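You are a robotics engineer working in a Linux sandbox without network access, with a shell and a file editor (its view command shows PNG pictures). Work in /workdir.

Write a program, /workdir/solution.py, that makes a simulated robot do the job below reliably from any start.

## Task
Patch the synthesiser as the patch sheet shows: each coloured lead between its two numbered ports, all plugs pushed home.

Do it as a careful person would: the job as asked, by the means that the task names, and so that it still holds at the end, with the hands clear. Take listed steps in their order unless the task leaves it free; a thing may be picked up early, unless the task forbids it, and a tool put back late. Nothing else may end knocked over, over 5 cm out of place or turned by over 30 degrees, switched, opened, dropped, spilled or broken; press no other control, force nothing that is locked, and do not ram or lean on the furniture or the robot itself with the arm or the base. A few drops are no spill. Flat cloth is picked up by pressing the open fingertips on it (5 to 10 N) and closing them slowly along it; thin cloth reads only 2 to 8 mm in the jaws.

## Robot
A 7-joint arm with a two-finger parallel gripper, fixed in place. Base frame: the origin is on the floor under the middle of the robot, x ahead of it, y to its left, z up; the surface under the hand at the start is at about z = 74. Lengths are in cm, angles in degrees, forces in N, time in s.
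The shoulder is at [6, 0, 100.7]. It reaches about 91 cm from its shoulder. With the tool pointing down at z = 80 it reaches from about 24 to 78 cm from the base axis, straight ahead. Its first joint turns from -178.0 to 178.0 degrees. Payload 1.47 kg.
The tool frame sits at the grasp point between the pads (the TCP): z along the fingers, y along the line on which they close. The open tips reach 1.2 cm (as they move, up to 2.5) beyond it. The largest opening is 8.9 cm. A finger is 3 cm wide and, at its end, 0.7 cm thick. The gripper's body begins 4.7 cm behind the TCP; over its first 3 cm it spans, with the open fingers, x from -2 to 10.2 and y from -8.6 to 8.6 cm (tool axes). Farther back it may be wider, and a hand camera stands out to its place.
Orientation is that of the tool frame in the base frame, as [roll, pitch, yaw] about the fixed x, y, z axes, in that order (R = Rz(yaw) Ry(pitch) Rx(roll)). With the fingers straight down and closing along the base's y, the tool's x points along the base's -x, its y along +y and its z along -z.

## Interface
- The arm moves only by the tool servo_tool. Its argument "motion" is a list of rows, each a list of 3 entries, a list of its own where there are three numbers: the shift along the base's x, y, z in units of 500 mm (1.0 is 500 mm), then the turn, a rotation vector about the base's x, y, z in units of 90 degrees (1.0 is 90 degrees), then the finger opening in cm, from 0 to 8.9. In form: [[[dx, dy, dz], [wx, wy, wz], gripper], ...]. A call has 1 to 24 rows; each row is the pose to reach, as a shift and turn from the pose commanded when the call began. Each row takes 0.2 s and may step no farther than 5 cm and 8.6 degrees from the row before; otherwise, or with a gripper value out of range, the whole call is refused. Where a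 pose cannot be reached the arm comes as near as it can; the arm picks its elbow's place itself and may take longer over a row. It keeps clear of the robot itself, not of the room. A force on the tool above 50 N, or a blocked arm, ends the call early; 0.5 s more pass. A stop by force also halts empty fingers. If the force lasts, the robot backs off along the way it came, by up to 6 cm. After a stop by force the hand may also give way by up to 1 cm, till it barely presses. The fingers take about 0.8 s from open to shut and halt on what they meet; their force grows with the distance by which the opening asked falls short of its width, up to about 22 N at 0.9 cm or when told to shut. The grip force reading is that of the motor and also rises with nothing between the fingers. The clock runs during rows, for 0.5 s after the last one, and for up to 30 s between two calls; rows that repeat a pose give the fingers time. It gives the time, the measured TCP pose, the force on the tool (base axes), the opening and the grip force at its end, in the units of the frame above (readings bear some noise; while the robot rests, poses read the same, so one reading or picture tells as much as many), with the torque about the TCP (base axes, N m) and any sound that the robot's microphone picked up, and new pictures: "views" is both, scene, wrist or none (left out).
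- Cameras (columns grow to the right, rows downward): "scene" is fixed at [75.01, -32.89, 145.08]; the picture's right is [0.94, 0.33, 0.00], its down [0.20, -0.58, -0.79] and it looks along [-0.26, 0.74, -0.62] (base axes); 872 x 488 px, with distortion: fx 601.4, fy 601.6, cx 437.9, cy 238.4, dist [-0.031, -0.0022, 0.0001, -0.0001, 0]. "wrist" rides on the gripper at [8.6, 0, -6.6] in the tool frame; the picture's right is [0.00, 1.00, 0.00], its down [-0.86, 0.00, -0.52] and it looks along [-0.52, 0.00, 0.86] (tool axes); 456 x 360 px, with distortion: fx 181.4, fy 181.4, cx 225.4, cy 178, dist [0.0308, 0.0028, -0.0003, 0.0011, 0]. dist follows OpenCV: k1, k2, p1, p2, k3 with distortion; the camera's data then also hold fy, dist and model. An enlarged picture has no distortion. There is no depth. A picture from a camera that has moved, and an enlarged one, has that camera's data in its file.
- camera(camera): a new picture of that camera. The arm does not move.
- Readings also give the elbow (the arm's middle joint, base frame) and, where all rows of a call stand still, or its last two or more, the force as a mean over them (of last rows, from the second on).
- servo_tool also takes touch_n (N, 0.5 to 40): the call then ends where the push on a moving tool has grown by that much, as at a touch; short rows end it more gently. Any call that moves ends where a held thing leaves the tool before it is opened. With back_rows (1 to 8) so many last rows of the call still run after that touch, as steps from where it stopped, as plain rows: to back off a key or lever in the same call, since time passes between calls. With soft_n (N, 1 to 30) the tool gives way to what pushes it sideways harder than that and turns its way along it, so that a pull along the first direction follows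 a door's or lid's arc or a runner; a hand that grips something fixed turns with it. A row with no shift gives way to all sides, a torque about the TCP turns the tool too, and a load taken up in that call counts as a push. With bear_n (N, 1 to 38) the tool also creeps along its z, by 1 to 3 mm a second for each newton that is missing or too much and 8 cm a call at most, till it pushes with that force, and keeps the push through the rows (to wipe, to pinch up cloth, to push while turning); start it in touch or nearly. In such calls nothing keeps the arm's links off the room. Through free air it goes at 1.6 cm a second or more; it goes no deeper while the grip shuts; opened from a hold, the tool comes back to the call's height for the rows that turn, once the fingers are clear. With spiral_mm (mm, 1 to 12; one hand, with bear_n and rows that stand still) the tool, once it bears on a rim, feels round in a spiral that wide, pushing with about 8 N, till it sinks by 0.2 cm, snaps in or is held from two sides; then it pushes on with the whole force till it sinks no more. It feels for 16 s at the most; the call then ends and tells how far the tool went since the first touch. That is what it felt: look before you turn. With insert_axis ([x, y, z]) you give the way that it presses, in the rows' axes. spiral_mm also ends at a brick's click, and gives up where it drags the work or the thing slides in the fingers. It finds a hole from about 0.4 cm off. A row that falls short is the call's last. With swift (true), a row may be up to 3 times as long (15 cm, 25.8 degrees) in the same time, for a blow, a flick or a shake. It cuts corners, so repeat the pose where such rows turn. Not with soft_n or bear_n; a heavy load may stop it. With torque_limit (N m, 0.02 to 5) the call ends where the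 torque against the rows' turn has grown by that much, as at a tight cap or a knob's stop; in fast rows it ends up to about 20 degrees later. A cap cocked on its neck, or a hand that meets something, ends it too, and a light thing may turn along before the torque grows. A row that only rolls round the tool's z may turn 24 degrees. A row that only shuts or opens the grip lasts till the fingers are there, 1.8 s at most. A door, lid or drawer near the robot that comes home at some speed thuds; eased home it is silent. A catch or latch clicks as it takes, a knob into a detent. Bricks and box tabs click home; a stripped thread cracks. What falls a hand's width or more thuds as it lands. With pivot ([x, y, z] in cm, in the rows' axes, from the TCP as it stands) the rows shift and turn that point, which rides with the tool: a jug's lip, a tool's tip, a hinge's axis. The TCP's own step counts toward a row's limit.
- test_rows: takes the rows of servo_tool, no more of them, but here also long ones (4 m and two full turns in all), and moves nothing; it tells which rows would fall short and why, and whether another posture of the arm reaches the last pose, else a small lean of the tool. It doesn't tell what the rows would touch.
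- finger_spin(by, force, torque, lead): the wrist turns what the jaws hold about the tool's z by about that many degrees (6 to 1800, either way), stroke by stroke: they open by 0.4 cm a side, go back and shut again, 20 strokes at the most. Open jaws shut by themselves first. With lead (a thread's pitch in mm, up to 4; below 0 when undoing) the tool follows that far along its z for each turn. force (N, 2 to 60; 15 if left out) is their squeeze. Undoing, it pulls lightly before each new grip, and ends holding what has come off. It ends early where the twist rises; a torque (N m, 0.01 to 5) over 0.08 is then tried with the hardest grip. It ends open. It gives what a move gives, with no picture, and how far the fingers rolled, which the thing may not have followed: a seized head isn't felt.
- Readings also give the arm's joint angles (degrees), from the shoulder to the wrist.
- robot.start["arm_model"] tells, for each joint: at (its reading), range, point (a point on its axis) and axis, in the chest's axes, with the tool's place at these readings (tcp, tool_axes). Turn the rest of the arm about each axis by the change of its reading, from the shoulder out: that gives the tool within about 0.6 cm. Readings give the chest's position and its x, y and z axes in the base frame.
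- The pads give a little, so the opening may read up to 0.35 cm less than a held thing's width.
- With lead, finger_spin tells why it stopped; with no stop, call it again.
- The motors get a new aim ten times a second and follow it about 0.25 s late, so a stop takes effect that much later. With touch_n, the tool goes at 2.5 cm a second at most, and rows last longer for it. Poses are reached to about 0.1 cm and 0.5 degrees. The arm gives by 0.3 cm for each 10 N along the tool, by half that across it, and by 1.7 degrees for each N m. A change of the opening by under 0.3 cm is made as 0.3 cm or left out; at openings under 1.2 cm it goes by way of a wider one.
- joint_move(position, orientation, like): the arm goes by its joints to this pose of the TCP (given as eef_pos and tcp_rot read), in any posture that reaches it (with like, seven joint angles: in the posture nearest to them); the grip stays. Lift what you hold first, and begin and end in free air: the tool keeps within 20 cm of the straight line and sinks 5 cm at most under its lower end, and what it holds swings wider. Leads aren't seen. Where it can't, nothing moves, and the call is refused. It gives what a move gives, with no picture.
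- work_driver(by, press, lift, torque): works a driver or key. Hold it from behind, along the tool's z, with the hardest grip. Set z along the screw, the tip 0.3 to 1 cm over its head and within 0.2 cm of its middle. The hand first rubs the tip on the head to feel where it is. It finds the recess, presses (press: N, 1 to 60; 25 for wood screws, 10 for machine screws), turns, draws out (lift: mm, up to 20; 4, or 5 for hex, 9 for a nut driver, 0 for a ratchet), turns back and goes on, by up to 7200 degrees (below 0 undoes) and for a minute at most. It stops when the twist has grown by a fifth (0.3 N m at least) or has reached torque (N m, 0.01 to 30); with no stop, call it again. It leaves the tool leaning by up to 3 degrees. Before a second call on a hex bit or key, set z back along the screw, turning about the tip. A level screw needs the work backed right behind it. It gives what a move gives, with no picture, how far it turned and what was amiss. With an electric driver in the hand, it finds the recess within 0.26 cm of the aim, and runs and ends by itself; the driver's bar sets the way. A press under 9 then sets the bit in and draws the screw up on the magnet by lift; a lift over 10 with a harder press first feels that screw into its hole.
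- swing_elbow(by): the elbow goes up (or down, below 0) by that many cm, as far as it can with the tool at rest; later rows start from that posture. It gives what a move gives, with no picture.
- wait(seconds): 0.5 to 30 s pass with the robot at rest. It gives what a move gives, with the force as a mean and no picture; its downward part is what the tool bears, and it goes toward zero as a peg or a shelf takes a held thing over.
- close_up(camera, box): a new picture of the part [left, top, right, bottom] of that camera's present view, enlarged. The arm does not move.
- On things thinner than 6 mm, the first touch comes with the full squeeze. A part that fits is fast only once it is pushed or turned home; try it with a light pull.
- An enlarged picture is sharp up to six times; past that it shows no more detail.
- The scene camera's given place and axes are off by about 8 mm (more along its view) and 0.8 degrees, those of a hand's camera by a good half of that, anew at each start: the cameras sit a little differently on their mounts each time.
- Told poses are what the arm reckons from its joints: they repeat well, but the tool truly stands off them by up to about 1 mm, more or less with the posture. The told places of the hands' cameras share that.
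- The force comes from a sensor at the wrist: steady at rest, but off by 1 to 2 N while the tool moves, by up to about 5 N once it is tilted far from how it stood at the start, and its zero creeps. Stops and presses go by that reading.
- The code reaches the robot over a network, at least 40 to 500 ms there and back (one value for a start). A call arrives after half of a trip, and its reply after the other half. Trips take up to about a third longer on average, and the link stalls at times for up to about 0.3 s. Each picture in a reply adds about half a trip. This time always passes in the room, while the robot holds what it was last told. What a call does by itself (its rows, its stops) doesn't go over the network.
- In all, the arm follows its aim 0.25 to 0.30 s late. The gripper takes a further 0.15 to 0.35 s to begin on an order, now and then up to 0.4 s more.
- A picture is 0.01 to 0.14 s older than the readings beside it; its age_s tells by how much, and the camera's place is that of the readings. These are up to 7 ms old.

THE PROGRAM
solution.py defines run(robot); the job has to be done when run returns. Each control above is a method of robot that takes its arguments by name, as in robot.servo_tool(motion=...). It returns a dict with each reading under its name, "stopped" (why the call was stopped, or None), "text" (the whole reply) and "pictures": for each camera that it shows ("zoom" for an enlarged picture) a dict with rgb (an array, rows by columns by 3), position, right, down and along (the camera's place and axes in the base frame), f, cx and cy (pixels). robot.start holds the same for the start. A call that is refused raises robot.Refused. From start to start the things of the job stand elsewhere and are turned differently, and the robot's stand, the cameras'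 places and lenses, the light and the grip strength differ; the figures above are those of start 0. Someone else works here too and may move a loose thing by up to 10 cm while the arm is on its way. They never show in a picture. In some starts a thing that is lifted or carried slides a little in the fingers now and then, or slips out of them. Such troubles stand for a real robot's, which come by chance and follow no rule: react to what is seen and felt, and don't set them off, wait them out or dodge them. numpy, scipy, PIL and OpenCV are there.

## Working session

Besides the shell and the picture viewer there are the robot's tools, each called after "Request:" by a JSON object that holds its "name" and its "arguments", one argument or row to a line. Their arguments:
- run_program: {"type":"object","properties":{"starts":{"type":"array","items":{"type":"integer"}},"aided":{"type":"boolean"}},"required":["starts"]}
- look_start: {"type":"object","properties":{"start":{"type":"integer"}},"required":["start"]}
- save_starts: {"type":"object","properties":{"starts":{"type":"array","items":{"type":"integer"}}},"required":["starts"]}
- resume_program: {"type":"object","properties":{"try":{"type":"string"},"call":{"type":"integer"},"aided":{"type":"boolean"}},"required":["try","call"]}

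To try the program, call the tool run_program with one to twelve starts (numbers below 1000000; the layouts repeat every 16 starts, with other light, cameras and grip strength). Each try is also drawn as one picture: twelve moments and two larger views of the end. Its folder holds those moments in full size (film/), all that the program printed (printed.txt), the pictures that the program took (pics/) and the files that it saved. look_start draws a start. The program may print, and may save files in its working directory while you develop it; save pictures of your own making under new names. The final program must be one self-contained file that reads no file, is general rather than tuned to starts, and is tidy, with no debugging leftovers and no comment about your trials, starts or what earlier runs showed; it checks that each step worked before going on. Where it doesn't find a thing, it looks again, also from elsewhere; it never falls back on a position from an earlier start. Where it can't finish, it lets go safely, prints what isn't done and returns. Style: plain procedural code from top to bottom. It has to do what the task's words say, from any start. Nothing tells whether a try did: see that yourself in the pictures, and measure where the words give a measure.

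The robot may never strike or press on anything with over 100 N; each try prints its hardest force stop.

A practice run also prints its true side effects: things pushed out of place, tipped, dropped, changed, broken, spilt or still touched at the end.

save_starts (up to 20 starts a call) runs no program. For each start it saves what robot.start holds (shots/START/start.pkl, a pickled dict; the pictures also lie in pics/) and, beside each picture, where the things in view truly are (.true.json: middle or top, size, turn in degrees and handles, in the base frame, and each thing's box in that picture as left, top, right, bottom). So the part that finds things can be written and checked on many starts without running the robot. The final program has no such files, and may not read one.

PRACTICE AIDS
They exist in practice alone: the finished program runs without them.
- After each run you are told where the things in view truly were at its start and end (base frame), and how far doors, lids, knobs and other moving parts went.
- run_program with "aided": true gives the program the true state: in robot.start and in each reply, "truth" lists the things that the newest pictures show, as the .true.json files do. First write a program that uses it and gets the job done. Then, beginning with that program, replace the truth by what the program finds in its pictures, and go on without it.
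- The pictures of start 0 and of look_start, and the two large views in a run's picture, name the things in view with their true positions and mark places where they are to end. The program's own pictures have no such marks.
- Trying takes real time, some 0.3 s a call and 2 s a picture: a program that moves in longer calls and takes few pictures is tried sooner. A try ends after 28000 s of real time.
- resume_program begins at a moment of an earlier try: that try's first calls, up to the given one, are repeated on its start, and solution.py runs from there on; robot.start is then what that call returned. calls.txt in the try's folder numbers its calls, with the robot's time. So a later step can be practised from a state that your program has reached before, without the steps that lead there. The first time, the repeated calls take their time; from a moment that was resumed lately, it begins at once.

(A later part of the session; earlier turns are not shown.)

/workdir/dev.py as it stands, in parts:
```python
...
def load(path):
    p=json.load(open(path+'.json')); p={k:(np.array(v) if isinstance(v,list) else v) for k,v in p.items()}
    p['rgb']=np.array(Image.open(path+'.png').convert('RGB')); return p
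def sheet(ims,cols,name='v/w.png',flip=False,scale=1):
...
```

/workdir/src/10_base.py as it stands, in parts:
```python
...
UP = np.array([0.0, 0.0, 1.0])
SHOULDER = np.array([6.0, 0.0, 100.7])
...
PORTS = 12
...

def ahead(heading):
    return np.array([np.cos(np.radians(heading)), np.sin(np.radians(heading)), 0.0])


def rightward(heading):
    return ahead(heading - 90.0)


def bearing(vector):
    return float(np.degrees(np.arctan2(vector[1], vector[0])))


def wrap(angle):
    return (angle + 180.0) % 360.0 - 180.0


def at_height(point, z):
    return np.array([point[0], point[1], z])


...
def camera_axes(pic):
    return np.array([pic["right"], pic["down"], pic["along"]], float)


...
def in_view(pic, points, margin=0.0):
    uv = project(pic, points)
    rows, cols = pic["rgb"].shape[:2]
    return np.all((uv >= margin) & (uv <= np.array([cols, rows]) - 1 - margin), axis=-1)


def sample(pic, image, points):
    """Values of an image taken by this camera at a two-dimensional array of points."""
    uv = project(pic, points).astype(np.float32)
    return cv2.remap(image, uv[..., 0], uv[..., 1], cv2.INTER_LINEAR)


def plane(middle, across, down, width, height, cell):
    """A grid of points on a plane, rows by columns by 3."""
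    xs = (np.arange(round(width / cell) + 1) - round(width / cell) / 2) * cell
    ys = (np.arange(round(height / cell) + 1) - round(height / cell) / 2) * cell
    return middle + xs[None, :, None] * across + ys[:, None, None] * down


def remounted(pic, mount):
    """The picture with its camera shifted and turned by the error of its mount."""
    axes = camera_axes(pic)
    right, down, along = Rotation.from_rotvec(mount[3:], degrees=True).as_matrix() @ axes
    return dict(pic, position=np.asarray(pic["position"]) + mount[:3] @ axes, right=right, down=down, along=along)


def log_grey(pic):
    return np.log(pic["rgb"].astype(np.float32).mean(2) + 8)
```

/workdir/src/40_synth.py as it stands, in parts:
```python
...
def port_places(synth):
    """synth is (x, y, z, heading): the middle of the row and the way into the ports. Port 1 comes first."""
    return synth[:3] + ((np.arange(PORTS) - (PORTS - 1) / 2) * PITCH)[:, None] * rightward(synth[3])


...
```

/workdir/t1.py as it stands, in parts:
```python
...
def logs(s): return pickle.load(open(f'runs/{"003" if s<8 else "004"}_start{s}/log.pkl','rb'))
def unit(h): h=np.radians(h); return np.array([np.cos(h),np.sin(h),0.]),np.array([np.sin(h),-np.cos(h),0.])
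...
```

View /workdir/v/w.png

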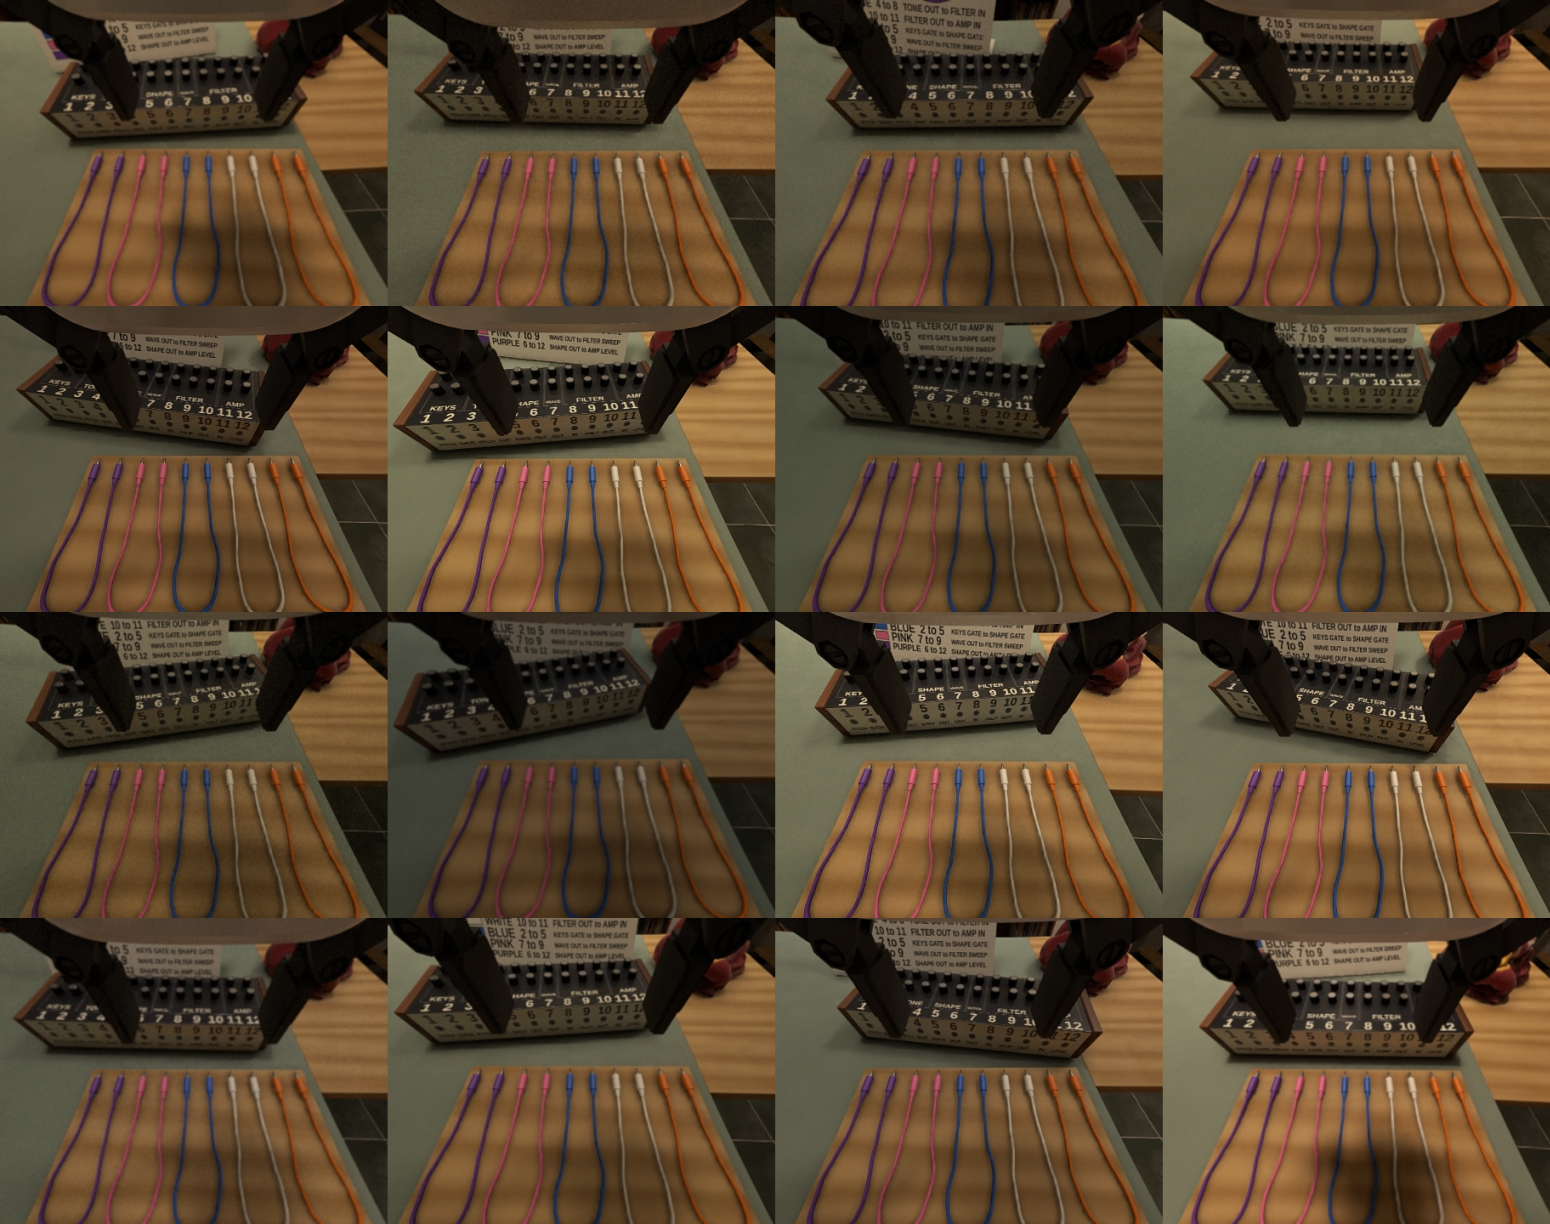

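View /workdir/v/w2.png

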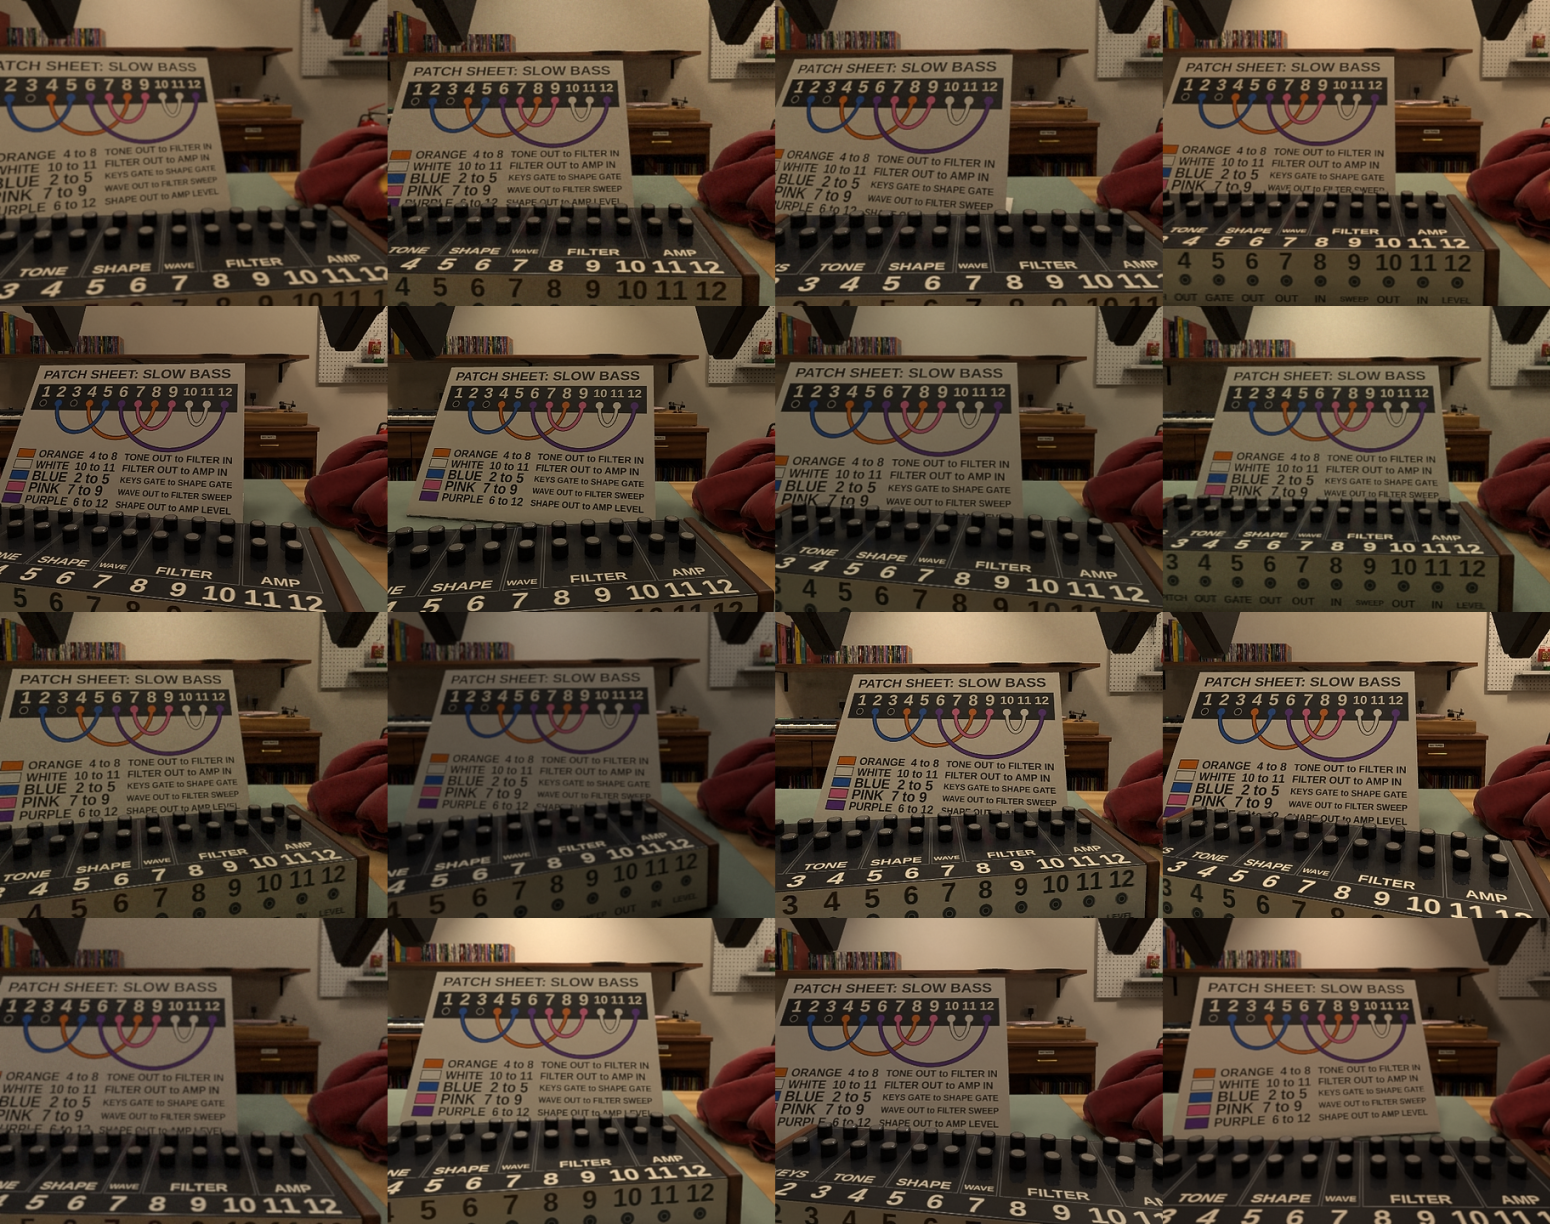

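```bash
cd /workdir; cat > t5.py <<'EOF'
import dev,t1,cv2,numpy as np
exec(open('src/10_base.py').read())
def rays(pic, uv):
    uv = np.asarray(uv, float)
    d = np.stack([(uv[..., 0] - pic["cx"]) / pic["f"], (uv[..., 1] - pic["cy"]) / pic.get("fy", pic["f"]), np.ones(uv.shape[:-1])], -1) @ camera_axes(pic)
    return d / np.linalg.norm(d, axis=-1, keepdims=True)
def dark_strips(pic):
    grey = cv2.GaussianBlur(log_grey(pic), (0, 0), 0.7)
    for level in np.arange(np.percentile(grey, 99) - 0.2, np.percentile(grey, 10), -0.12):
        contours, tree = cv2.findContours((grey > level).astype(np.uint8), cv2.RETR_CCOMP, cv2.CHAIN_APPROX_SIMPLE)
        for k, contour in enumerate(contours):
            if tree[0, k, 3] < 0 or cv2.contourArea(contour) < 250:
                continue
            mask = cv2.drawContours(np.zeros(grey.shape, np.uint8), [contour], 0, 1, -1)
            yield level,mask
ims=[]
for s in (0,5,9,12):
    p=list(t1.logs(s)[1]['pictures'].values())[0]
    ims.append(cv2.resize(p['rgb'][200:300,140:456],None,fx=3,fy=3,interpolation=cv2.INTER_CUBIC))
dev.sheet(ims,1,flip=True)
print(p['f'])
EOF
python3 t5.py; python3 -c "
import json
for t in json.load(open('/workdir/shots/0/pics/000_scene.true.json'))['things']: print({k:v for k,v in t.items() if k!='box'}) if 'plug' not in t['name'] else 0"
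```

```text
366.2
{'name': 'orange synth lead', 'centre': [61.2, 13.5, 74.7], 'corners': [[55.5, 10.7, 74.6], [58.2, 7.9, 74.6], [68.4, 17.4, 74.9], [66.0, 20.1, 74.9]], 'top_z': 74.9}
{'name': 'white synth lead', 'centre': [56.3, 19.0, 74.7], 'corners': [[52.4, 13.4, 74.6], [63.6, 22.9, 74.9], [61.2, 25.7, 74.9], [50.1, 15.9, 74.6]], 'top_z': 74.9}
{'name': 'blue synth lead', 'centre': [51.4, 24.6, 74.7], 'corners': [[47.5, 19.4, 74.6], [58.7, 28.5, 74.9], [56.3, 31.3, 74.9], [45.2, 22.0, 74.6]], 'top_z': 74.9}
{'name': 'pink synth lead', 'centre': [46.5, 30.2, 74.7], 'corners': [[42.7, 25.0, 74.6], [53.9, 34.1, 74.9], [51.4, 36.9, 74.9], [40.4, 27.6, 74.6]], 'top_z': 74.9}
{'name': 'purple synth lead', 'centre': [41.7, 35.8, 74.7], 'corners': [[36.0, 33.1, 74.6], [38.8, 30.2, 74.6], [49.0, 39.7, 74.9], [46.6, 42.5, 74.9]], 'top_z': 74.9}
```

View /workdir/v/w.png

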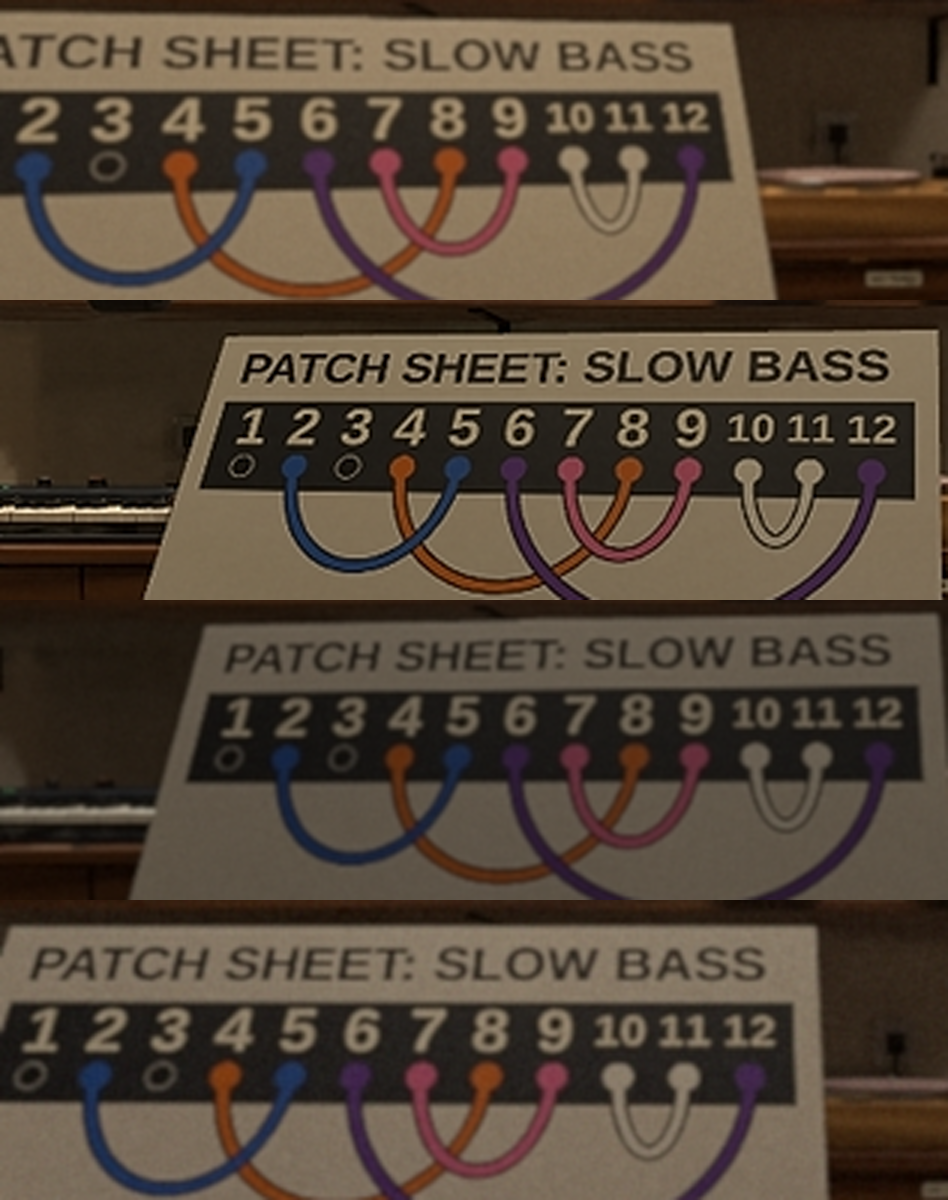

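```bash
cd /workdir; python3 - <<'EOF'
s=open('src/10_base.py').read()
s=s.replace('''def sample(pic, image, points):''','''def rays(pic, pixels):
    """Directions in the base frame of these pixels."""
    lens = np.array([[pic["f"], 0, pic["cx"]], [0, pic.get("fy", pic["f"]), pic["cy"]], [0, 0, 1]], float)
    dist = np.zeros(5) if pic.get("dist") is None else np.array(pic["dist"], float)
    flat = cv2.undistortPoints(np.array(pixels, float).reshape(-1, 1, 2), lens, dist).reshape(-1, 2)
    return unit(np.c_[flat, np.ones(len(flat))] @ camera_axes(pic))


def sample(pic, image, points):''')
s=s.replace('''def ahead(heading):''','''def unit(vectors):
    return vectors / np.linalg.norm(vectors, axis=-1, keepdims=True)


def ahead(heading):''')
s=s.replace('''def log_grey(pic):
    return np.log(pic["rgb"].astype(np.float32).mean(2) + 8)
''','''def log_grey(pic):
    return np.log(pic["rgb"].astype(np.float32).mean(2) + 8)


def tint(rgb):
    """Colour without its brightness: the logarithms of red and of blue over green."""
    logs = np.log(np.asarray(rgb, np.float32) + 4)
    return logs[..., [0, 2]] - logs[..., [1]]
''')
open('src/10_base.py','w').write(s)
EOF
cat > src/30_sheet.py <<'EOF'
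# ---------------------------------------------------------------- the patch sheet

def dark_strips(pic):
    """Corners of the long dark four-sided patches on a light ground: top left first, then clockwise."""
    grey = cv2.GaussianBlur(log_grey(pic), (0, 0), 0.6)
    for level in np.arange(np.percentile(grey, 99) - 0.2, np.percentile(grey, 10), -0.12):
        contours, tree = cv2.findContours((grey > level).astype(np.uint8), cv2.RETR_CCOMP, cv2.CHAIN_APPROX_SIMPLE)
        for k, contour in enumerate(contours):
            if tree[0, k, 3] < 0 or cv2.contourArea(contour) < 400:
                continue
            mask = cv2.drawContours(np.zeros(grey.shape, np.uint8), [contour], 0, 1, -1) & (grey <= level)
            length = max(cv2.minAreaRect(contour)[1])
            mask = cv2.morphologyEx(mask, cv2.MORPH_CLOSE, np.ones((1, int(length / 30) * 2 + 1), np.uint8))
            mask = cv2.morphologyEx(mask, cv2.MORPH_OPEN, np.ones((3, int(length / 16) * 2 + 1), np.uint8))
            count, labels, stats, _ = cv2.connectedComponentsWithStats(mask)
            if count < 2:
                continue
            spots = np.argwhere(labels == 1 + stats[1:, 4].argmax())[:, ::-1].astype(float)
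            middle = spots.mean(0)
            axes = np.linalg.svd(spots - middle, full_matrices=False)[2]
            centre, along, across = rays(pic, [middle, middle + axes[0], middle + axes[1]])
            axes = axes * np.sign([[np.cross(centre, UP) @ (along - centre)], [centre[2] - across[2]]])
            local = (spots - middle) @ axes.T
            corners = spots[[np.argmax(local @ way) for way in ((-1, -1), (1, -1), (1, 1), (-1, 1))]]
            area = cv2.contourArea(corners.astype(np.float32))
            if 5 < np.ptp(local[:, 0]) ** 2 / max(area, 1) < 12 and 0.7 < len(spots) / area < 1.25:
                yield corners


def read_strip(pic, corners):
    """The leads as the dots under the port numbers show them, or None if they don't pair up."""
    flat = np.float32([[0, 0], [500, 0], [500, 60], [0, 60]]) + np.float32([0, 10])
    warp = cv2.getPerspectiveTransform(corners.astype(np.float32), flat)
    strip = cv2.warpPerspective(pic["rgb"], warp, (500, 70)).astype(np.float32)
    columns = np.round(250 + (np.arange(PORTS) - (PORTS - 1) / 2) * 40.3).astype(int)
    dots = np.array([strip[52:58, x - 3:x + 4].mean((0, 1)) for x in columns])
    ground = np.median([strip[52:58, x + 18:x + 23].mean((0, 1)) for x in columns[:-1]], axis=0)
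    paper = np.median(strip[2:5, 20:-20].reshape(-1, 3), axis=0)
    shades = (dots - ground) / np.maximum(paper - ground, 1)
    used = np.flatnonzero(np.abs(shades).max(1) > 0.25)
    if len(used) < 4 or len(used) % 2 or paper.mean() < 1.8 * ground.mean():
        return None
    apart = np.linalg.norm(shades[used, None] - shades[None, used], axis=2) + 9 * np.eye(len(used))
    partner, nearest = apart.argmin(1), np.sort(apart, axis=1)
    if np.any(partner[partner] != np.arange(len(used))) or np.any(nearest[:, 0] > 0.6 * nearest[:, 1]):
        return None
    return [SimpleNamespace(ports=(int(used[i]), int(used[j])), tint=tint(dots[used[[i, j]]].mean(0)))
            for i, j in enumerate(partner) if i < j]


EOF
cat > t5.py <<'EOF'
from t2 import *
import dev,t1
for f in ('10_base','30_sheet'): exec(open(f'src/{f}.py').read())
R=pickle.load(open('ba.pkl','rb'))
np.set_printoptions(suppress=True,linewidth=200,precision=2)
for s in range(16):
  for i in (0,1):
    p=list(t1.logs(s)[i]['pictures'].values())[0]
    c=list(dark_strips(p)); r=[read_strip(p,k) for k in c]
    ok=[[(a+1,b+1) for a,b in (l.ports for l in x)] for x in r if x]
    print(s,i,len(c),len(ok),sum(o==[(2,5),(4,8),(6,12),(7,9),(10,11)] for o in ok),end='   ')
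  r=[x for x in r if x]
  print(*([l.tint for l in r[0]] if r else []))
EOF
python3 t5.py
```

```text
0 0 6 2 2   0 1 1 0 0   
1 0 11 3 3   1 1 10 6 6   [-0.38  0.43] [ 0.73 -1.01] [0.54 0.57] [0.78 0.13] [ 0.13 -0.24]
2 0 12 3 3   2 1 11 4 4   [-0.43  0.45] [ 0.73 -1.1 ] [0.52 0.58] [0.78 0.15] [ 0.12 -0.22]
3 0 11 1 1   3 1 13 5 5   [-0.4   0.44] [ 0.75 -1.13] [0.57 0.57] [0.8  0.12] [ 0.15 -0.24]
4 0 9 3 3   4 1 6 5 5   [-0.43  0.48] [ 0.74 -1.13] [0.54 0.61] [0.8  0.18] [ 0.14 -0.19]
5 0 13 4 4   5 1 9 5 5   [-0.44  0.46] [ 0.7 -1. ] [0.5  0.57] [0.73 0.12] [ 0.11 -0.22]
6 0 10 4 2   6 1 11 6 6   [-0.42  0.46] [ 0.64 -0.92] [0.48 0.59] [0.71 0.16] [ 0.1  -0.19]
7 0 9 3 3   7 1 10 6 6   [-0.41  0.42] [ 0.67 -0.95] [0.45 0.56] [0.74 0.14] [ 0.08 -0.23]
8 0 9 3 3   8 1 10 6 6   [-0.42  0.45] [ 0.69 -1.07] [0.49 0.57] [0.74 0.13] [ 0.1  -0.24]
9 0 7 1 1   9 1 10 6 6   [-0.47  0.54] [ 0.69 -0.9 ] [0.48 0.66] [0.74 0.22] [ 0.09 -0.14]
10 0 14 2 2   10 1 8 5 5   [-0.35  0.42] [ 0.69 -0.92] [0.49 0.55] [0.74 0.14] [ 0.11 -0.21]
11 0 14 5 5   11 1 10 5 5   [-0.38  0.43] [ 0.69 -0.92] [0.49 0.56] [0.73 0.15] [ 0.11 -0.2 ]
12 0 8 1 1   12 1 3 0 0   
13 0 9 1 1   13 1 9 5 5   [-0.39  0.47] [ 0.68 -0.88] [0.48 0.57] [0.72 0.15] [ 0.1  -0.18]
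14 0 14 2 2   14 1 10 5 5   [-0.39  0.47] [ 0.64 -0.8 ] [0.48 0.6 ] [0.7  0.18] [ 0.11 -0.16]
15 0 9 3 3   15 1 10 5 5   [-0.24  0.41] [ 0.69 -0.77] [0.52 0.57] [0.74 0.15] [ 0.14 -0.2 ]
```

```bash
cd /workdir; cat t2.py | head -20; cat > t6.py <<'EOF'
import pickle,json,dev,t1
for f in ('10_base','30_sheet'): exec(open(f'src/{f}.py').read())
R=pickle.load(open('ba.pkl','rb'))
np.set_printoptions(suppress=True,linewidth=200,precision=2)
names=['orange','white','blue','pink','purple']
A={}
for st in range(16):
    L=t1.logs(st); s,e=R[st]
    th=json.load(open(f'shots/{st}/pics/000_scene.true.json'))['things']
    pl=np.array([t['centre'] for t in th if 'plug' in t['name']]); c=pl.mean(0); h=bearing(pl[0]-pl[-1])+90
    f,r=ahead(h),rightward(h)
    p=list(L[1]['pictures'].values())[0]
    rd=[x for x in (read_strip(p,k) for k in dark_strips(p)) if x]
    if not rd: continue
    ref=dict(zip(['blue','orange','purple','pink','white'],[l.tint for l in rd[len(rd)//2]]))
    for i in (5,8):
        p=remounted(L[i]['pictures']['wrist'],e); im=p['rgb'].astype(np.float32)
        def col(X):
            X=np.array(X); X=X[in_view(p,X,2)]
            q=sample(p,im,X[None])[0]
            return np.c_[tint(q),np.log(q.mean(1)+4)]
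        d={}
        d['board']=col([x+1.85*r-k*f-0.55*UP for x in pl[1:] for k in (0,3,6)])
        d['table']=col([at_height(c+5*f+k*r,74) for k in range(-15,10,2)]) if (s[:3]-c)@f>10 else col([at_height(c-k*f-23*r,74) for k in range(-3,5)])
        d['face']=col(port_places(s)[4:8]+1.5*rightward(s[3]))
        for k,n in enumerate(names): d[n]=col([x-0.15*f+j*f for x in pl[2*k:2*k+2] for j in (-0.7,0,0.5)])
        b=np.median(d['board'],0)
        for n in d: A.setdefault(n,[]).append(d[n]-np.r_[ref.get(n,ref['white']),b[2]])
        if i==8: print(st,'board',b[:2]-ref['white'],'table',np.median(d['table'],0)-np.r_[ref['white'],b[2]],'white',np.median(d['white'],0)-np.r_[ref['white'],b[2]],'blue',np.median(d['blue'],0)[:2]-ref['blue'],'orange',np.median(d['orange'],0)[:2]-ref['orange'])
for n,v in A.items():
    v=np.concatenate(v); print(n.ljust(7),*[np.round(np.percentile(v[:,k],[1,10,50,90,99]),2) for k in range(3)])
EOF
python3 t6.py
```

```text
from t1 import *
co=pickle.load(open('coarse.pkl','rb'))
def fix(p,e):
    A=axes(p); q=dict(p); q['position']=p['position']+e[:3]@A
    B=Rot.from_rotvec(e[3:6],degrees=True).as_matrix()@A
    q['right'],q['down'],q['along']=B; return q
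def ports(s,pitch=PITCH):
    f,r=unit(s[3]); return s[:3]+((np.arange(12)-5.5)*pitch)[:,None]*r
def spot(p,s,reach):
    f,r=unit(s[3]); g=grey(p); out=[]; res=0.05
    for k,X in enumerate(ports(s)):
        uv=proj(p,X)
        if (X-p['position'])@p['along']<3 or not(8<uv[0]<448 and 8<uv[1]<352): continue
        w=warp(p,g,X,r,-UP,2+2*reach,2+2*reach,res)
        sc=port_score(w,res)[20:-20,20:-20]
        j,i=np.unravel_index(sc.argmax(),sc.shape)
        if sc[j,i]<0.2 or min(i,j)==0 or max(i,j)==len(sc)-1: continue
        # centroid refine
        Y=X+r*(i*res-reach)-UP*(j*res-reach)
        for it in range(3):Traceback (most recent call last):
  File "/workdir/t6.py", line 25, in <module>
    d['face']=col(port_places(s)[4:8]+1.5*rightward(s[3]))
                  ^^^^^^^^^^^
NameError: name 'port_places' is not defined
```

```bash
cd /workdir; sed -i "s/('10_base','30_sheet')/('10_base','30_sheet','40_synth')/" t6.py; python3 t6.py
```

```text
1 board [ 0.23 -0.36] table [-0.09 -0.06  0.08] white [ 0.01 -0.02  0.5 ] blue [ 0.24 -0.1 ] orange [ 0.12 -0.53]Traceback (most recent call last):
  File "/workdir/t6.py", line 24, in <module>
    d['table']=col([at_height(c+5*f+k*r,74) for k in range(-15,10,2)]) if (s[:3]-c)@f>10 else col([at_height(c-k*f-23*r,74) for k in range(-3,5)])
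                                                                                              ~~~^^^^^^^^^^^^^^^^^^^^^^^^^^^^^^^^^^^^^^^^^^^^^^^^^
  File "/workdir/t6.py", line 20, in col
    q=sample(p,im,X[None])[0]
      ~~~~~~^^^^^^^^^^^^^^
  File "<string>", line 98, in sample
cv2.error: OpenCV(4.12.0) /io/opencv/modules/imgproc/src/imgwarp.cpp:1703: error: (-215:Assertion failed) !_map1.empty() in function 'remap'
```

```bash
cd /workdir; sed -i "s/c-k\*f-23\*r,74) for k in range(-3,5)/c+3*f+k*f-20*r,74) for k in range(0,3)/" t6.py; python3 t6.py
```

```text
1 board [ 0.23 -0.36] table [-0.09 -0.06  0.08] white [ 0.01 -0.02  0.5 ] blue [ 0.24 -0.1 ] orange [ 0.12 -0.53]
2 board [ 0.22 -0.34] table [-0.09 -0.04  0.1 ] white [ 0.03 -0.02  0.36] blue [ 0.13 -0.  ] orange [ 0.1  -0.51]
3 board [ 0.2  -0.34] table [-0.1  -0.03  0.13] white [ 0.   -0.02  0.47] blue [ 0.16 -0.07] orange [ 0.09 -0.46]
4 board [ 0.2  -0.34] table [-0.11 -0.05  0.06] white [ 0.04 -0.06  0.07] blue [-0.01  0.02] orange [ 0.13 -0.65]
5 board [ 0.2  -0.32] table [-0.08 -0.06 -0.73] white [0.   0.01 0.43] blue [ 0.2 -0.1] orange [ 0.06 -0.6 ]
6 board [ 0.2  -0.36] table [-0.11 -0.08  0.04] white [-0.01 -0.02  0.58] blue [ 0.12 -0.05] orange [0.04 0.05]
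7 board [ 0.2  -0.32] table [-0.1  -0.04  0.14] white [0.01 0.02 0.44] blue [ 0.1  -0.03] orange [ 0.09 -0.64]
8 board [ 0.22 -0.34] table [-0.1  -0.04  0.13] white [0.01 0.01 0.52] blue [ 0.2 -0.1] orange [ 0.07 -0.55]
9 board [ 0.2  -0.34] table [-0.11 -0.03  0.13] white [-0.    0.    0.58] blue [ 0.13 -0.06] orange [ 0.1  -0.38]
10 board [ 0.21 -0.33] table [-0.1  -0.04  0.11] white [-0.01  0.02  0.61] blue [ 0.12 -0.03] orange [-0.1   0.31]
11 board [ 0.22 -0.33] table [-0.09 -0.05 -0.03] white [0.   0.01 0.47] blue [ 0.17 -0.05] orange [ 0.09 -0.32]
13 board [ 0.22 -0.32] table [-0.09 -0.03  0.14] white [0.01 0.01 0.49] blue [ 0.06 -0.01] orange [ 0.13 -0.55]
14 board [ 0.19 -0.33] table [-0.12 -0.04  0.06] white [-0.01  0.    0.59] blue [ 0.22 -0.08] orange [-0.04  0.34]
15 board [ 0.22 -0.37] table [-0.08 -0.06 -0.01] white [ 0.01 -0.    0.41] blue [-0.    0.01] orange [ 0.02 -0.11]
board   [0.16 0.18 0.21 0.24 0.28] [-0.53 -0.4  -0.33 -0.29 -0.28] [-0.67 -0.21  0.    0.13  0.23]
table   [-0.12 -0.11 -0.1  -0.08 -0.06] [-0.1  -0.06 -0.04 -0.03 -0.01] [-0.89 -0.08  0.02  0.14  0.17]
face    [-0.01  0.02  0.06  0.15  0.21] [-0.29 -0.23 -0.18 -0.09 -0.05] [-2.08 -0.67 -0.41 -0.28 -0.18]
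orange  [-0.1  -0.07  0.05  0.12  0.17] [-0.81 -0.67 -0.22  0.31  0.45] [-0.54 -0.35 -0.13  0.12  0.26]
white   [-0.02 -0.02 -0.    0.02  0.05] [-0.07 -0.03  0.01  0.03  0.03] [0.05 0.29 0.5  0.58 0.66]
blue    [-0.03  0.05  0.14  0.23  0.28] [-0.13 -0.11 -0.05  0.01  0.03] [-0.52 -0.28 -0.01  0.11  0.17]
pink    [-0.14 -0.11 -0.04  0.04  0.12] [-0.06 -0.04 -0.02  0.01  0.05] [0.08 0.2  0.32 0.43 0.49]
purple  [-0.17 -0.12 -0.04  0.1   0.16] [-0.23 -0.16 -0.08  0.06  0.13] [-0.4  -0.29 -0.07  0.05  0.21]
```

```bash
cd /workdir; python3 -c "
import pickle,dev
P=pickle.load(open('runs/007_start0/pics.pkl','rb'))
dev.sheet([P[k]['pic']['rgb'] for k in (12,14,16,18,36,38,41,43,48,50,54,57,95,97,101,104)],4,flip=True,scale=0.85)
"
```

```text
(no output)
```

View /workdir/v/w.png

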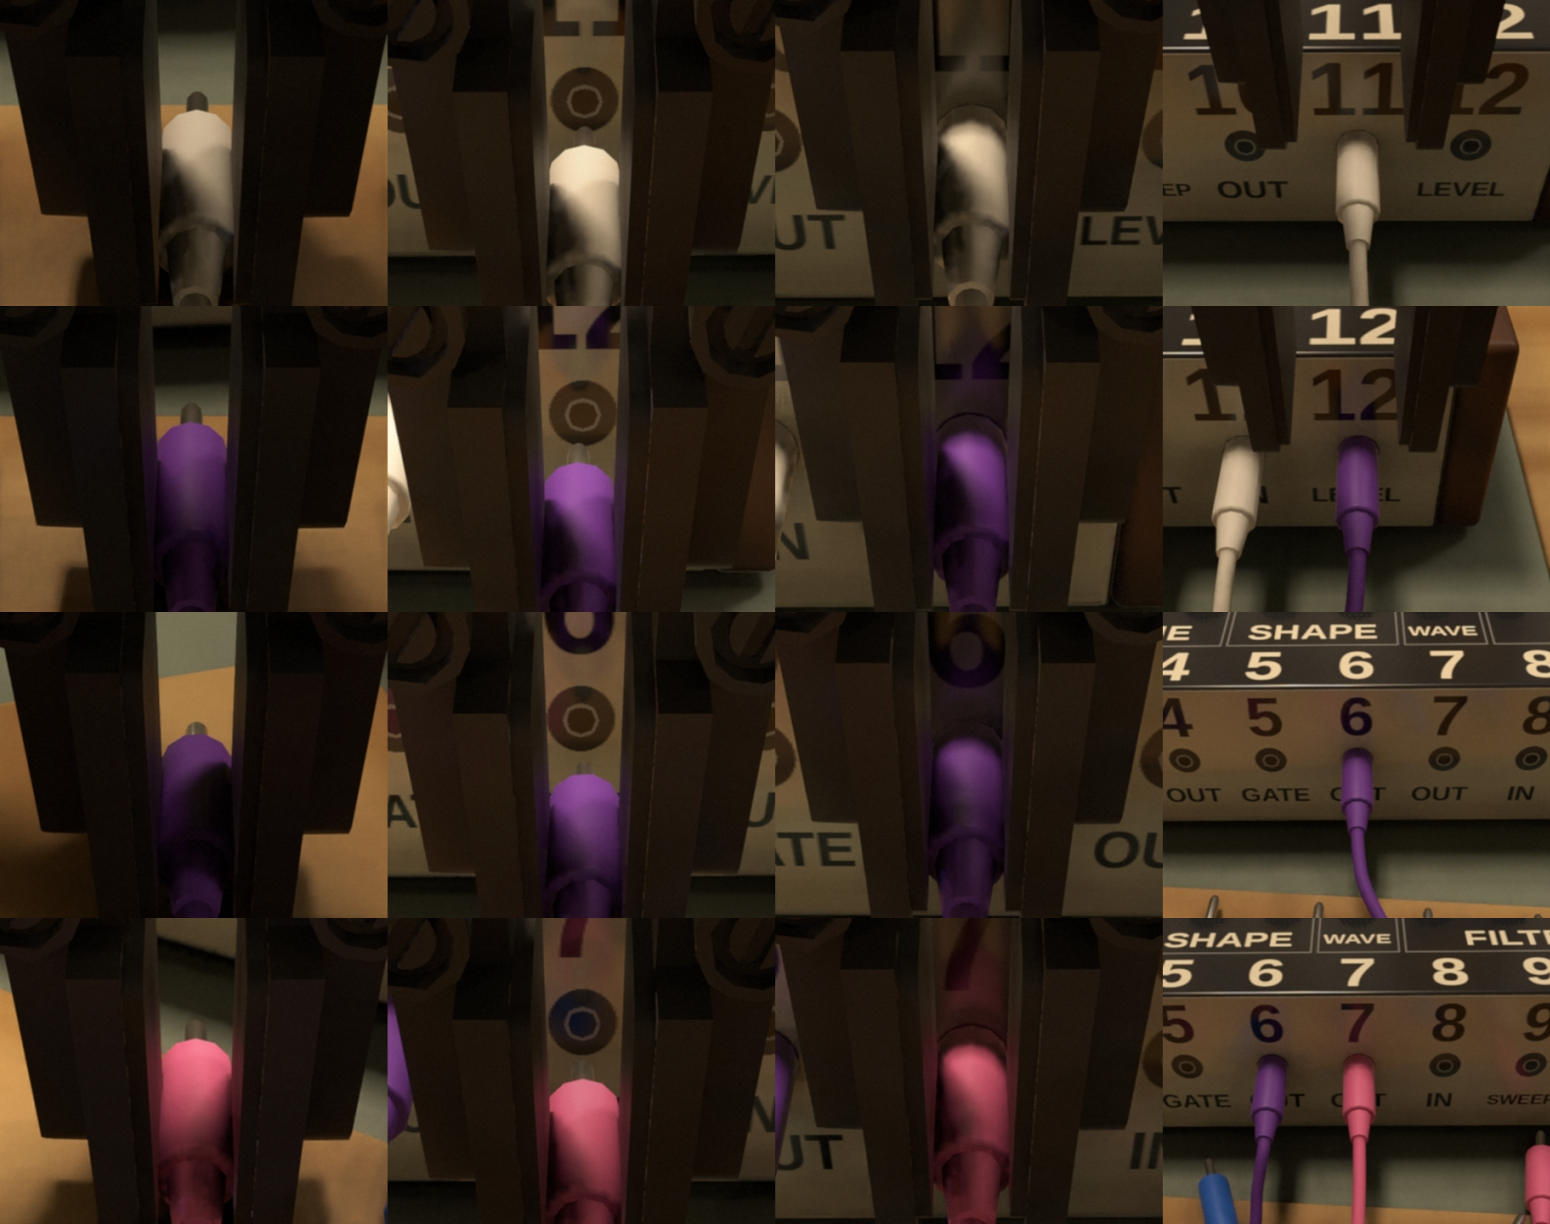

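```bash
cd /workdir
python3 -c "
import dev,pickle,json,numpy as np
exec(open('src/10_base.py').read())
ims=[]
R=pickle.load(open('ba.pkl','rb'))
for s in range(16):
    st=pickle.load(open(f'shots/{s}/start.pkl','rb')); p=st['pictures']['scene']
    g=plane(np.array([40,0,74.6]),np.array([0,-1,0.]),np.array([-1,0,0.]),190,110,0.5)
    ims.append(sample(p,p['rgb'],g))
    th=json.load(open(f'shots/{s}/pics/000_scene.true.json'))['things']
    pl=np.array([t['centre'] for t in th if 'plug' in t['name']]); c=pl.mean(0); h=bearing(pl[0]-pl[-1])+90
    S=R[s][0]; P=S[:3]+np.array([-1.5,7.5,-4.5,5.5])[:,None]*0+np.array([-4.5,5.5])[:,None]*3.1*rightward(S[3])
    f=lambda x,h:(round(wrap(h-bearing(x-SHOULDER))),round(np.linalg.norm((x-SHOULDER)[:2])))
    print(s,np.round(st['eef_pos']),'c',c.round(),'h',round(h),'plugs',f(pl[-1],h),f(pl[0],h),'ports',f(P[0],S[3]),f(P[1],S[3]),'dist',round((S[:3]-c)@ahead(h)),'turn',round(S[3]-h))
dev.sheet(ims,4)
"
```

```text
Traceback (most recent call last):
  File "<string>", line 12, in <module>
    S=R[s][0]; P=S[:3]+np.array([-1.5,7.5,-4.5,5.5])[:,None]*0+np.array([-4.5,5.5])[:,None]*3.1*rightward(S[3])
                 ~~~~~~~~~~~~~~~~~~~~~~~~~~~~~~~~~~~~~~~~~~~~~^~~~~~~~~~~~~~~~~~~~~~~~~~~~~~~~~~~~~~~~~~~~~~~~~
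ValueError: operands could not be broadcast together with shapes (4,3) (2,3) 
```

View /workdir/v/w.png

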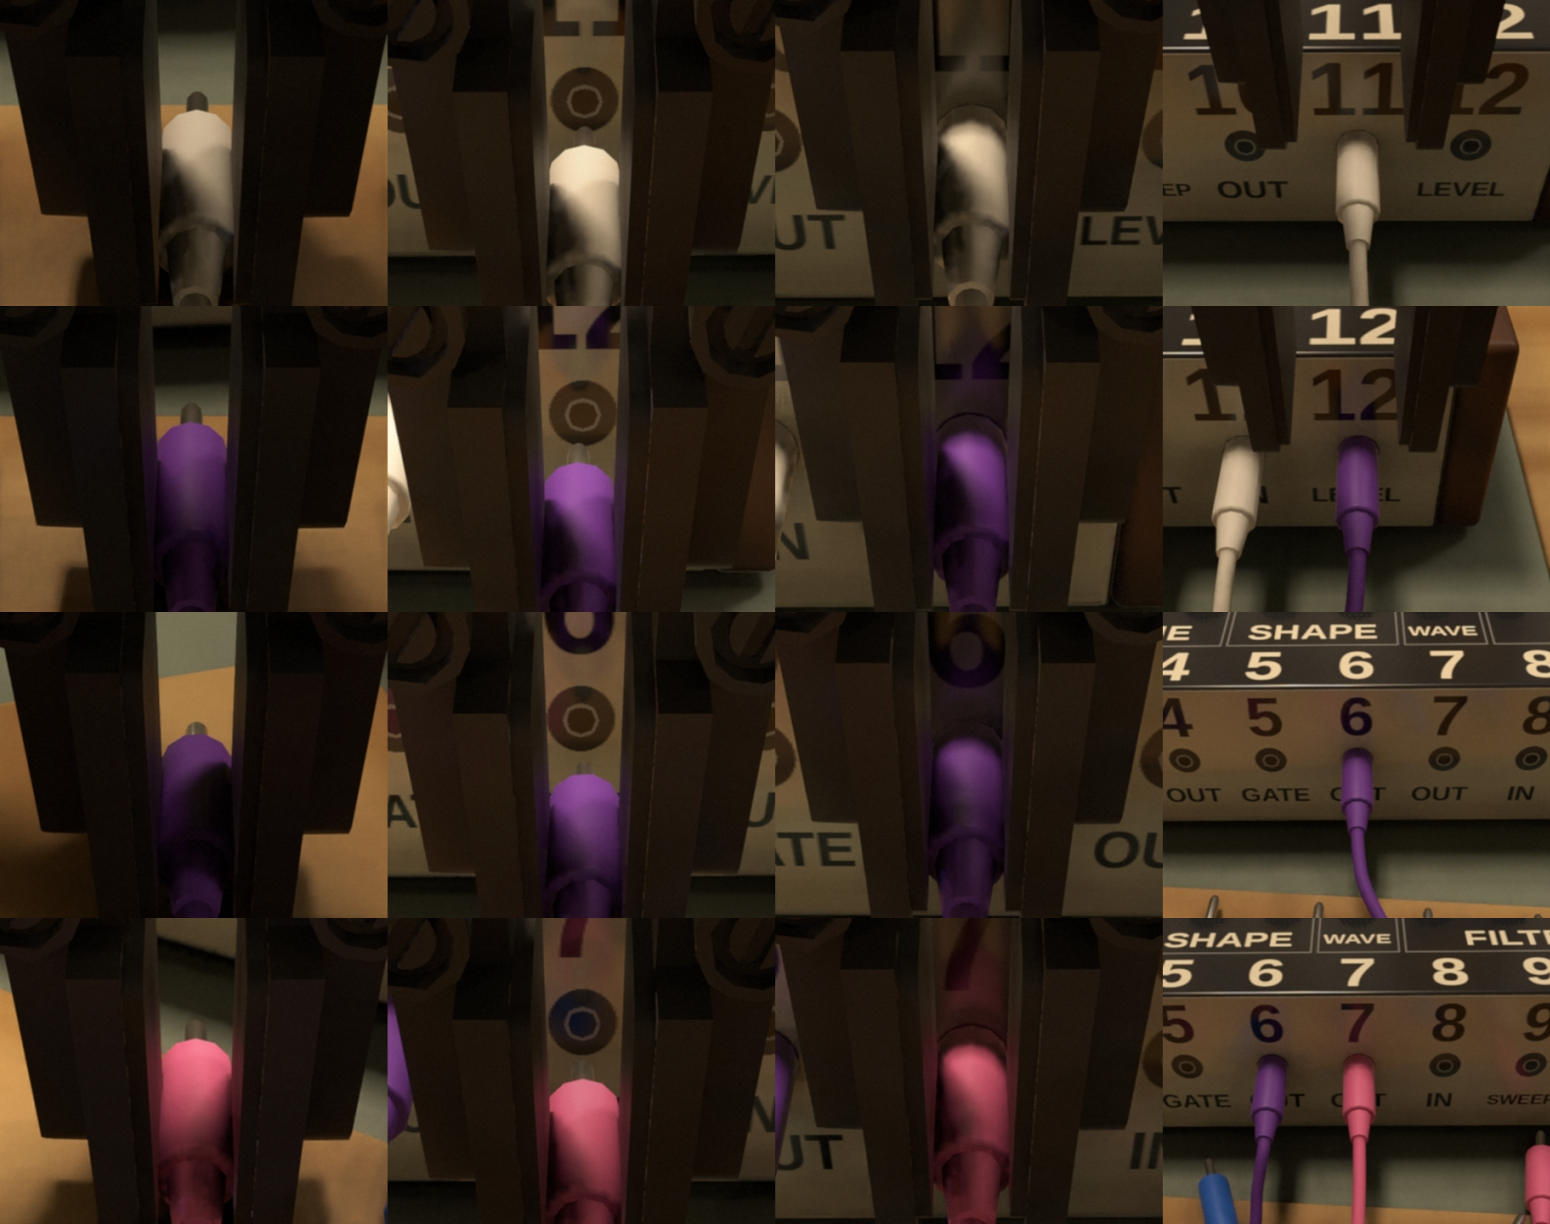

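```bash
cd /workdir; python3 -c "
import dev,pickle,json,numpy as np
exec(open('src/10_base.py').read())
ims=[]
R=pickle.load(open('ba.pkl','rb'))
for s in range(16):
    st=pickle.load(open(f'shots/{s}/start.pkl','rb')); p=st['pictures']['scene']
    g=plane(np.array([40,0,74.6]),np.array([0,-1,0.]),np.array([-1,0,0.]),190,110,0.5)
    ims.append(sample(p,p['rgb'],g))
    th=json.load(open(f'shots/{s}/pics/000_scene.true.json'))['things']
    pl=np.array([t['centre'] for t in th if 'plug' in t['name']]); c=pl.mean(0); h=bearing(pl[0]-pl[-1])+90
    S=R[s][0]; P=S[:3]+np.array([-4.5,5.5])[:,None]*3.1*rightward(S[3])
    f=lambda x,h:(round(wrap(h-bearing(x-SHOULDER))),round(np.linalg.norm((x-SHOULDER)[:2])))
    print(s,np.round(st['eef_pos']),'c',c.round(),'h',round(h),'plugs',f(pl[-1],h),f(pl[0],h),'ports',f(P[0],S[3]),f(P[1],S[3]),'dist',round((S[:3]-c)@ahead(h)),'turn',round(S[3]-h))
dev.sheet(ims,4)
"
```

```text
0 [ 19.  45. 111.] c [59. 31. 75.] h 41 plugs (-5, 61) (25, 67) ports (-1, 67) (24, 74) dist 7 turn 4
1 [ 45.  -7. 108.] c [58. 16. 75.] h 45 plugs (10, 49) (41, 64) ports (2, 59) (30, 67) dist 10 turn -2
2 [ 47.  26. 101.] c [54. 29. 75.] h 44 plugs (-5, 55) (28, 62) ports (-2, 63) (24, 69) dist 9 turn 1
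3 [ 12.  48. 107.] c [30. 47. 75.] h 90 plugs (8, 48) (40, 62) ports (0, 61) (27, 69) dist 14 turn -2
4 [ 29.  35. 102.] c [51. 23. 75.] h 45 plugs (-2, 48) (34, 58) ports (-17, 59) (14, 59) dist 9 turn -9
5 [ 46. -23. 106.] c [58. 16. 75.] h 45 plugs (10, 49) (41, 64) ports (12, 54) (39, 68) dist 7 turn 6
6 [ 43.  28. 104.] c [58. 30. 75.] h 45 plugs (-2, 58) (29, 66) ports (-12, 70) (14, 70) dist 10 turn -8
7 [ 39. -24. 105.] c [58. 16. 75.] h 45 plugs (10, 49) (41, 64) ports (2, 63) (28, 71) dist 14 turn -1
8 [ 46.   5. 104.] c [ 42. -24.  75.] h 0 plugs (12, 37) (49, 55) ports (20, 44) (48, 62) dist 10 turn 12
9 [ 41.  34. 104.] c [58. 23. 75.] h 45 plugs (4, 53) (35, 65) ports (15, 60) (39, 74) dist 10 turn 15
10 [ 47.  25. 102.] c [57. 24. 75.] h -43 plugs (-74, 72) (-60, 41) ports (-60, 76) (-42, 52) dist 11 turn 7
11 [ 31.  35. 109.] c [58. 16. 75.] h 45 plugs (10, 49) (41, 64) ports (-8, 62) (20, 65) dist 10 turn -13
12 [ 39.   4. 109.] c [59. 24. 75.] h 45 plugs (4, 54) (34, 65) ports (-3, 62) (24, 68) dist 8 turn -2
13 [ 45.   9. 102.] c [55. 20. 75.] h 46 plugs (5, 49) (38, 62) ports (6, 58) (33, 68) dist 10 turn 6
14 [ 46.   7. 101.] c [58. 23. 75.] h 45 plugs (4, 53) (35, 64) ports (-3, 63) (23, 69) dist 8 turn -8
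15 [ 45.  12. 103.] c [43. 47. 75.] h 2 plugs (-58, 74) (-37, 49) ports (-55, 78) (-36, 55) dist 7 turn -1
```

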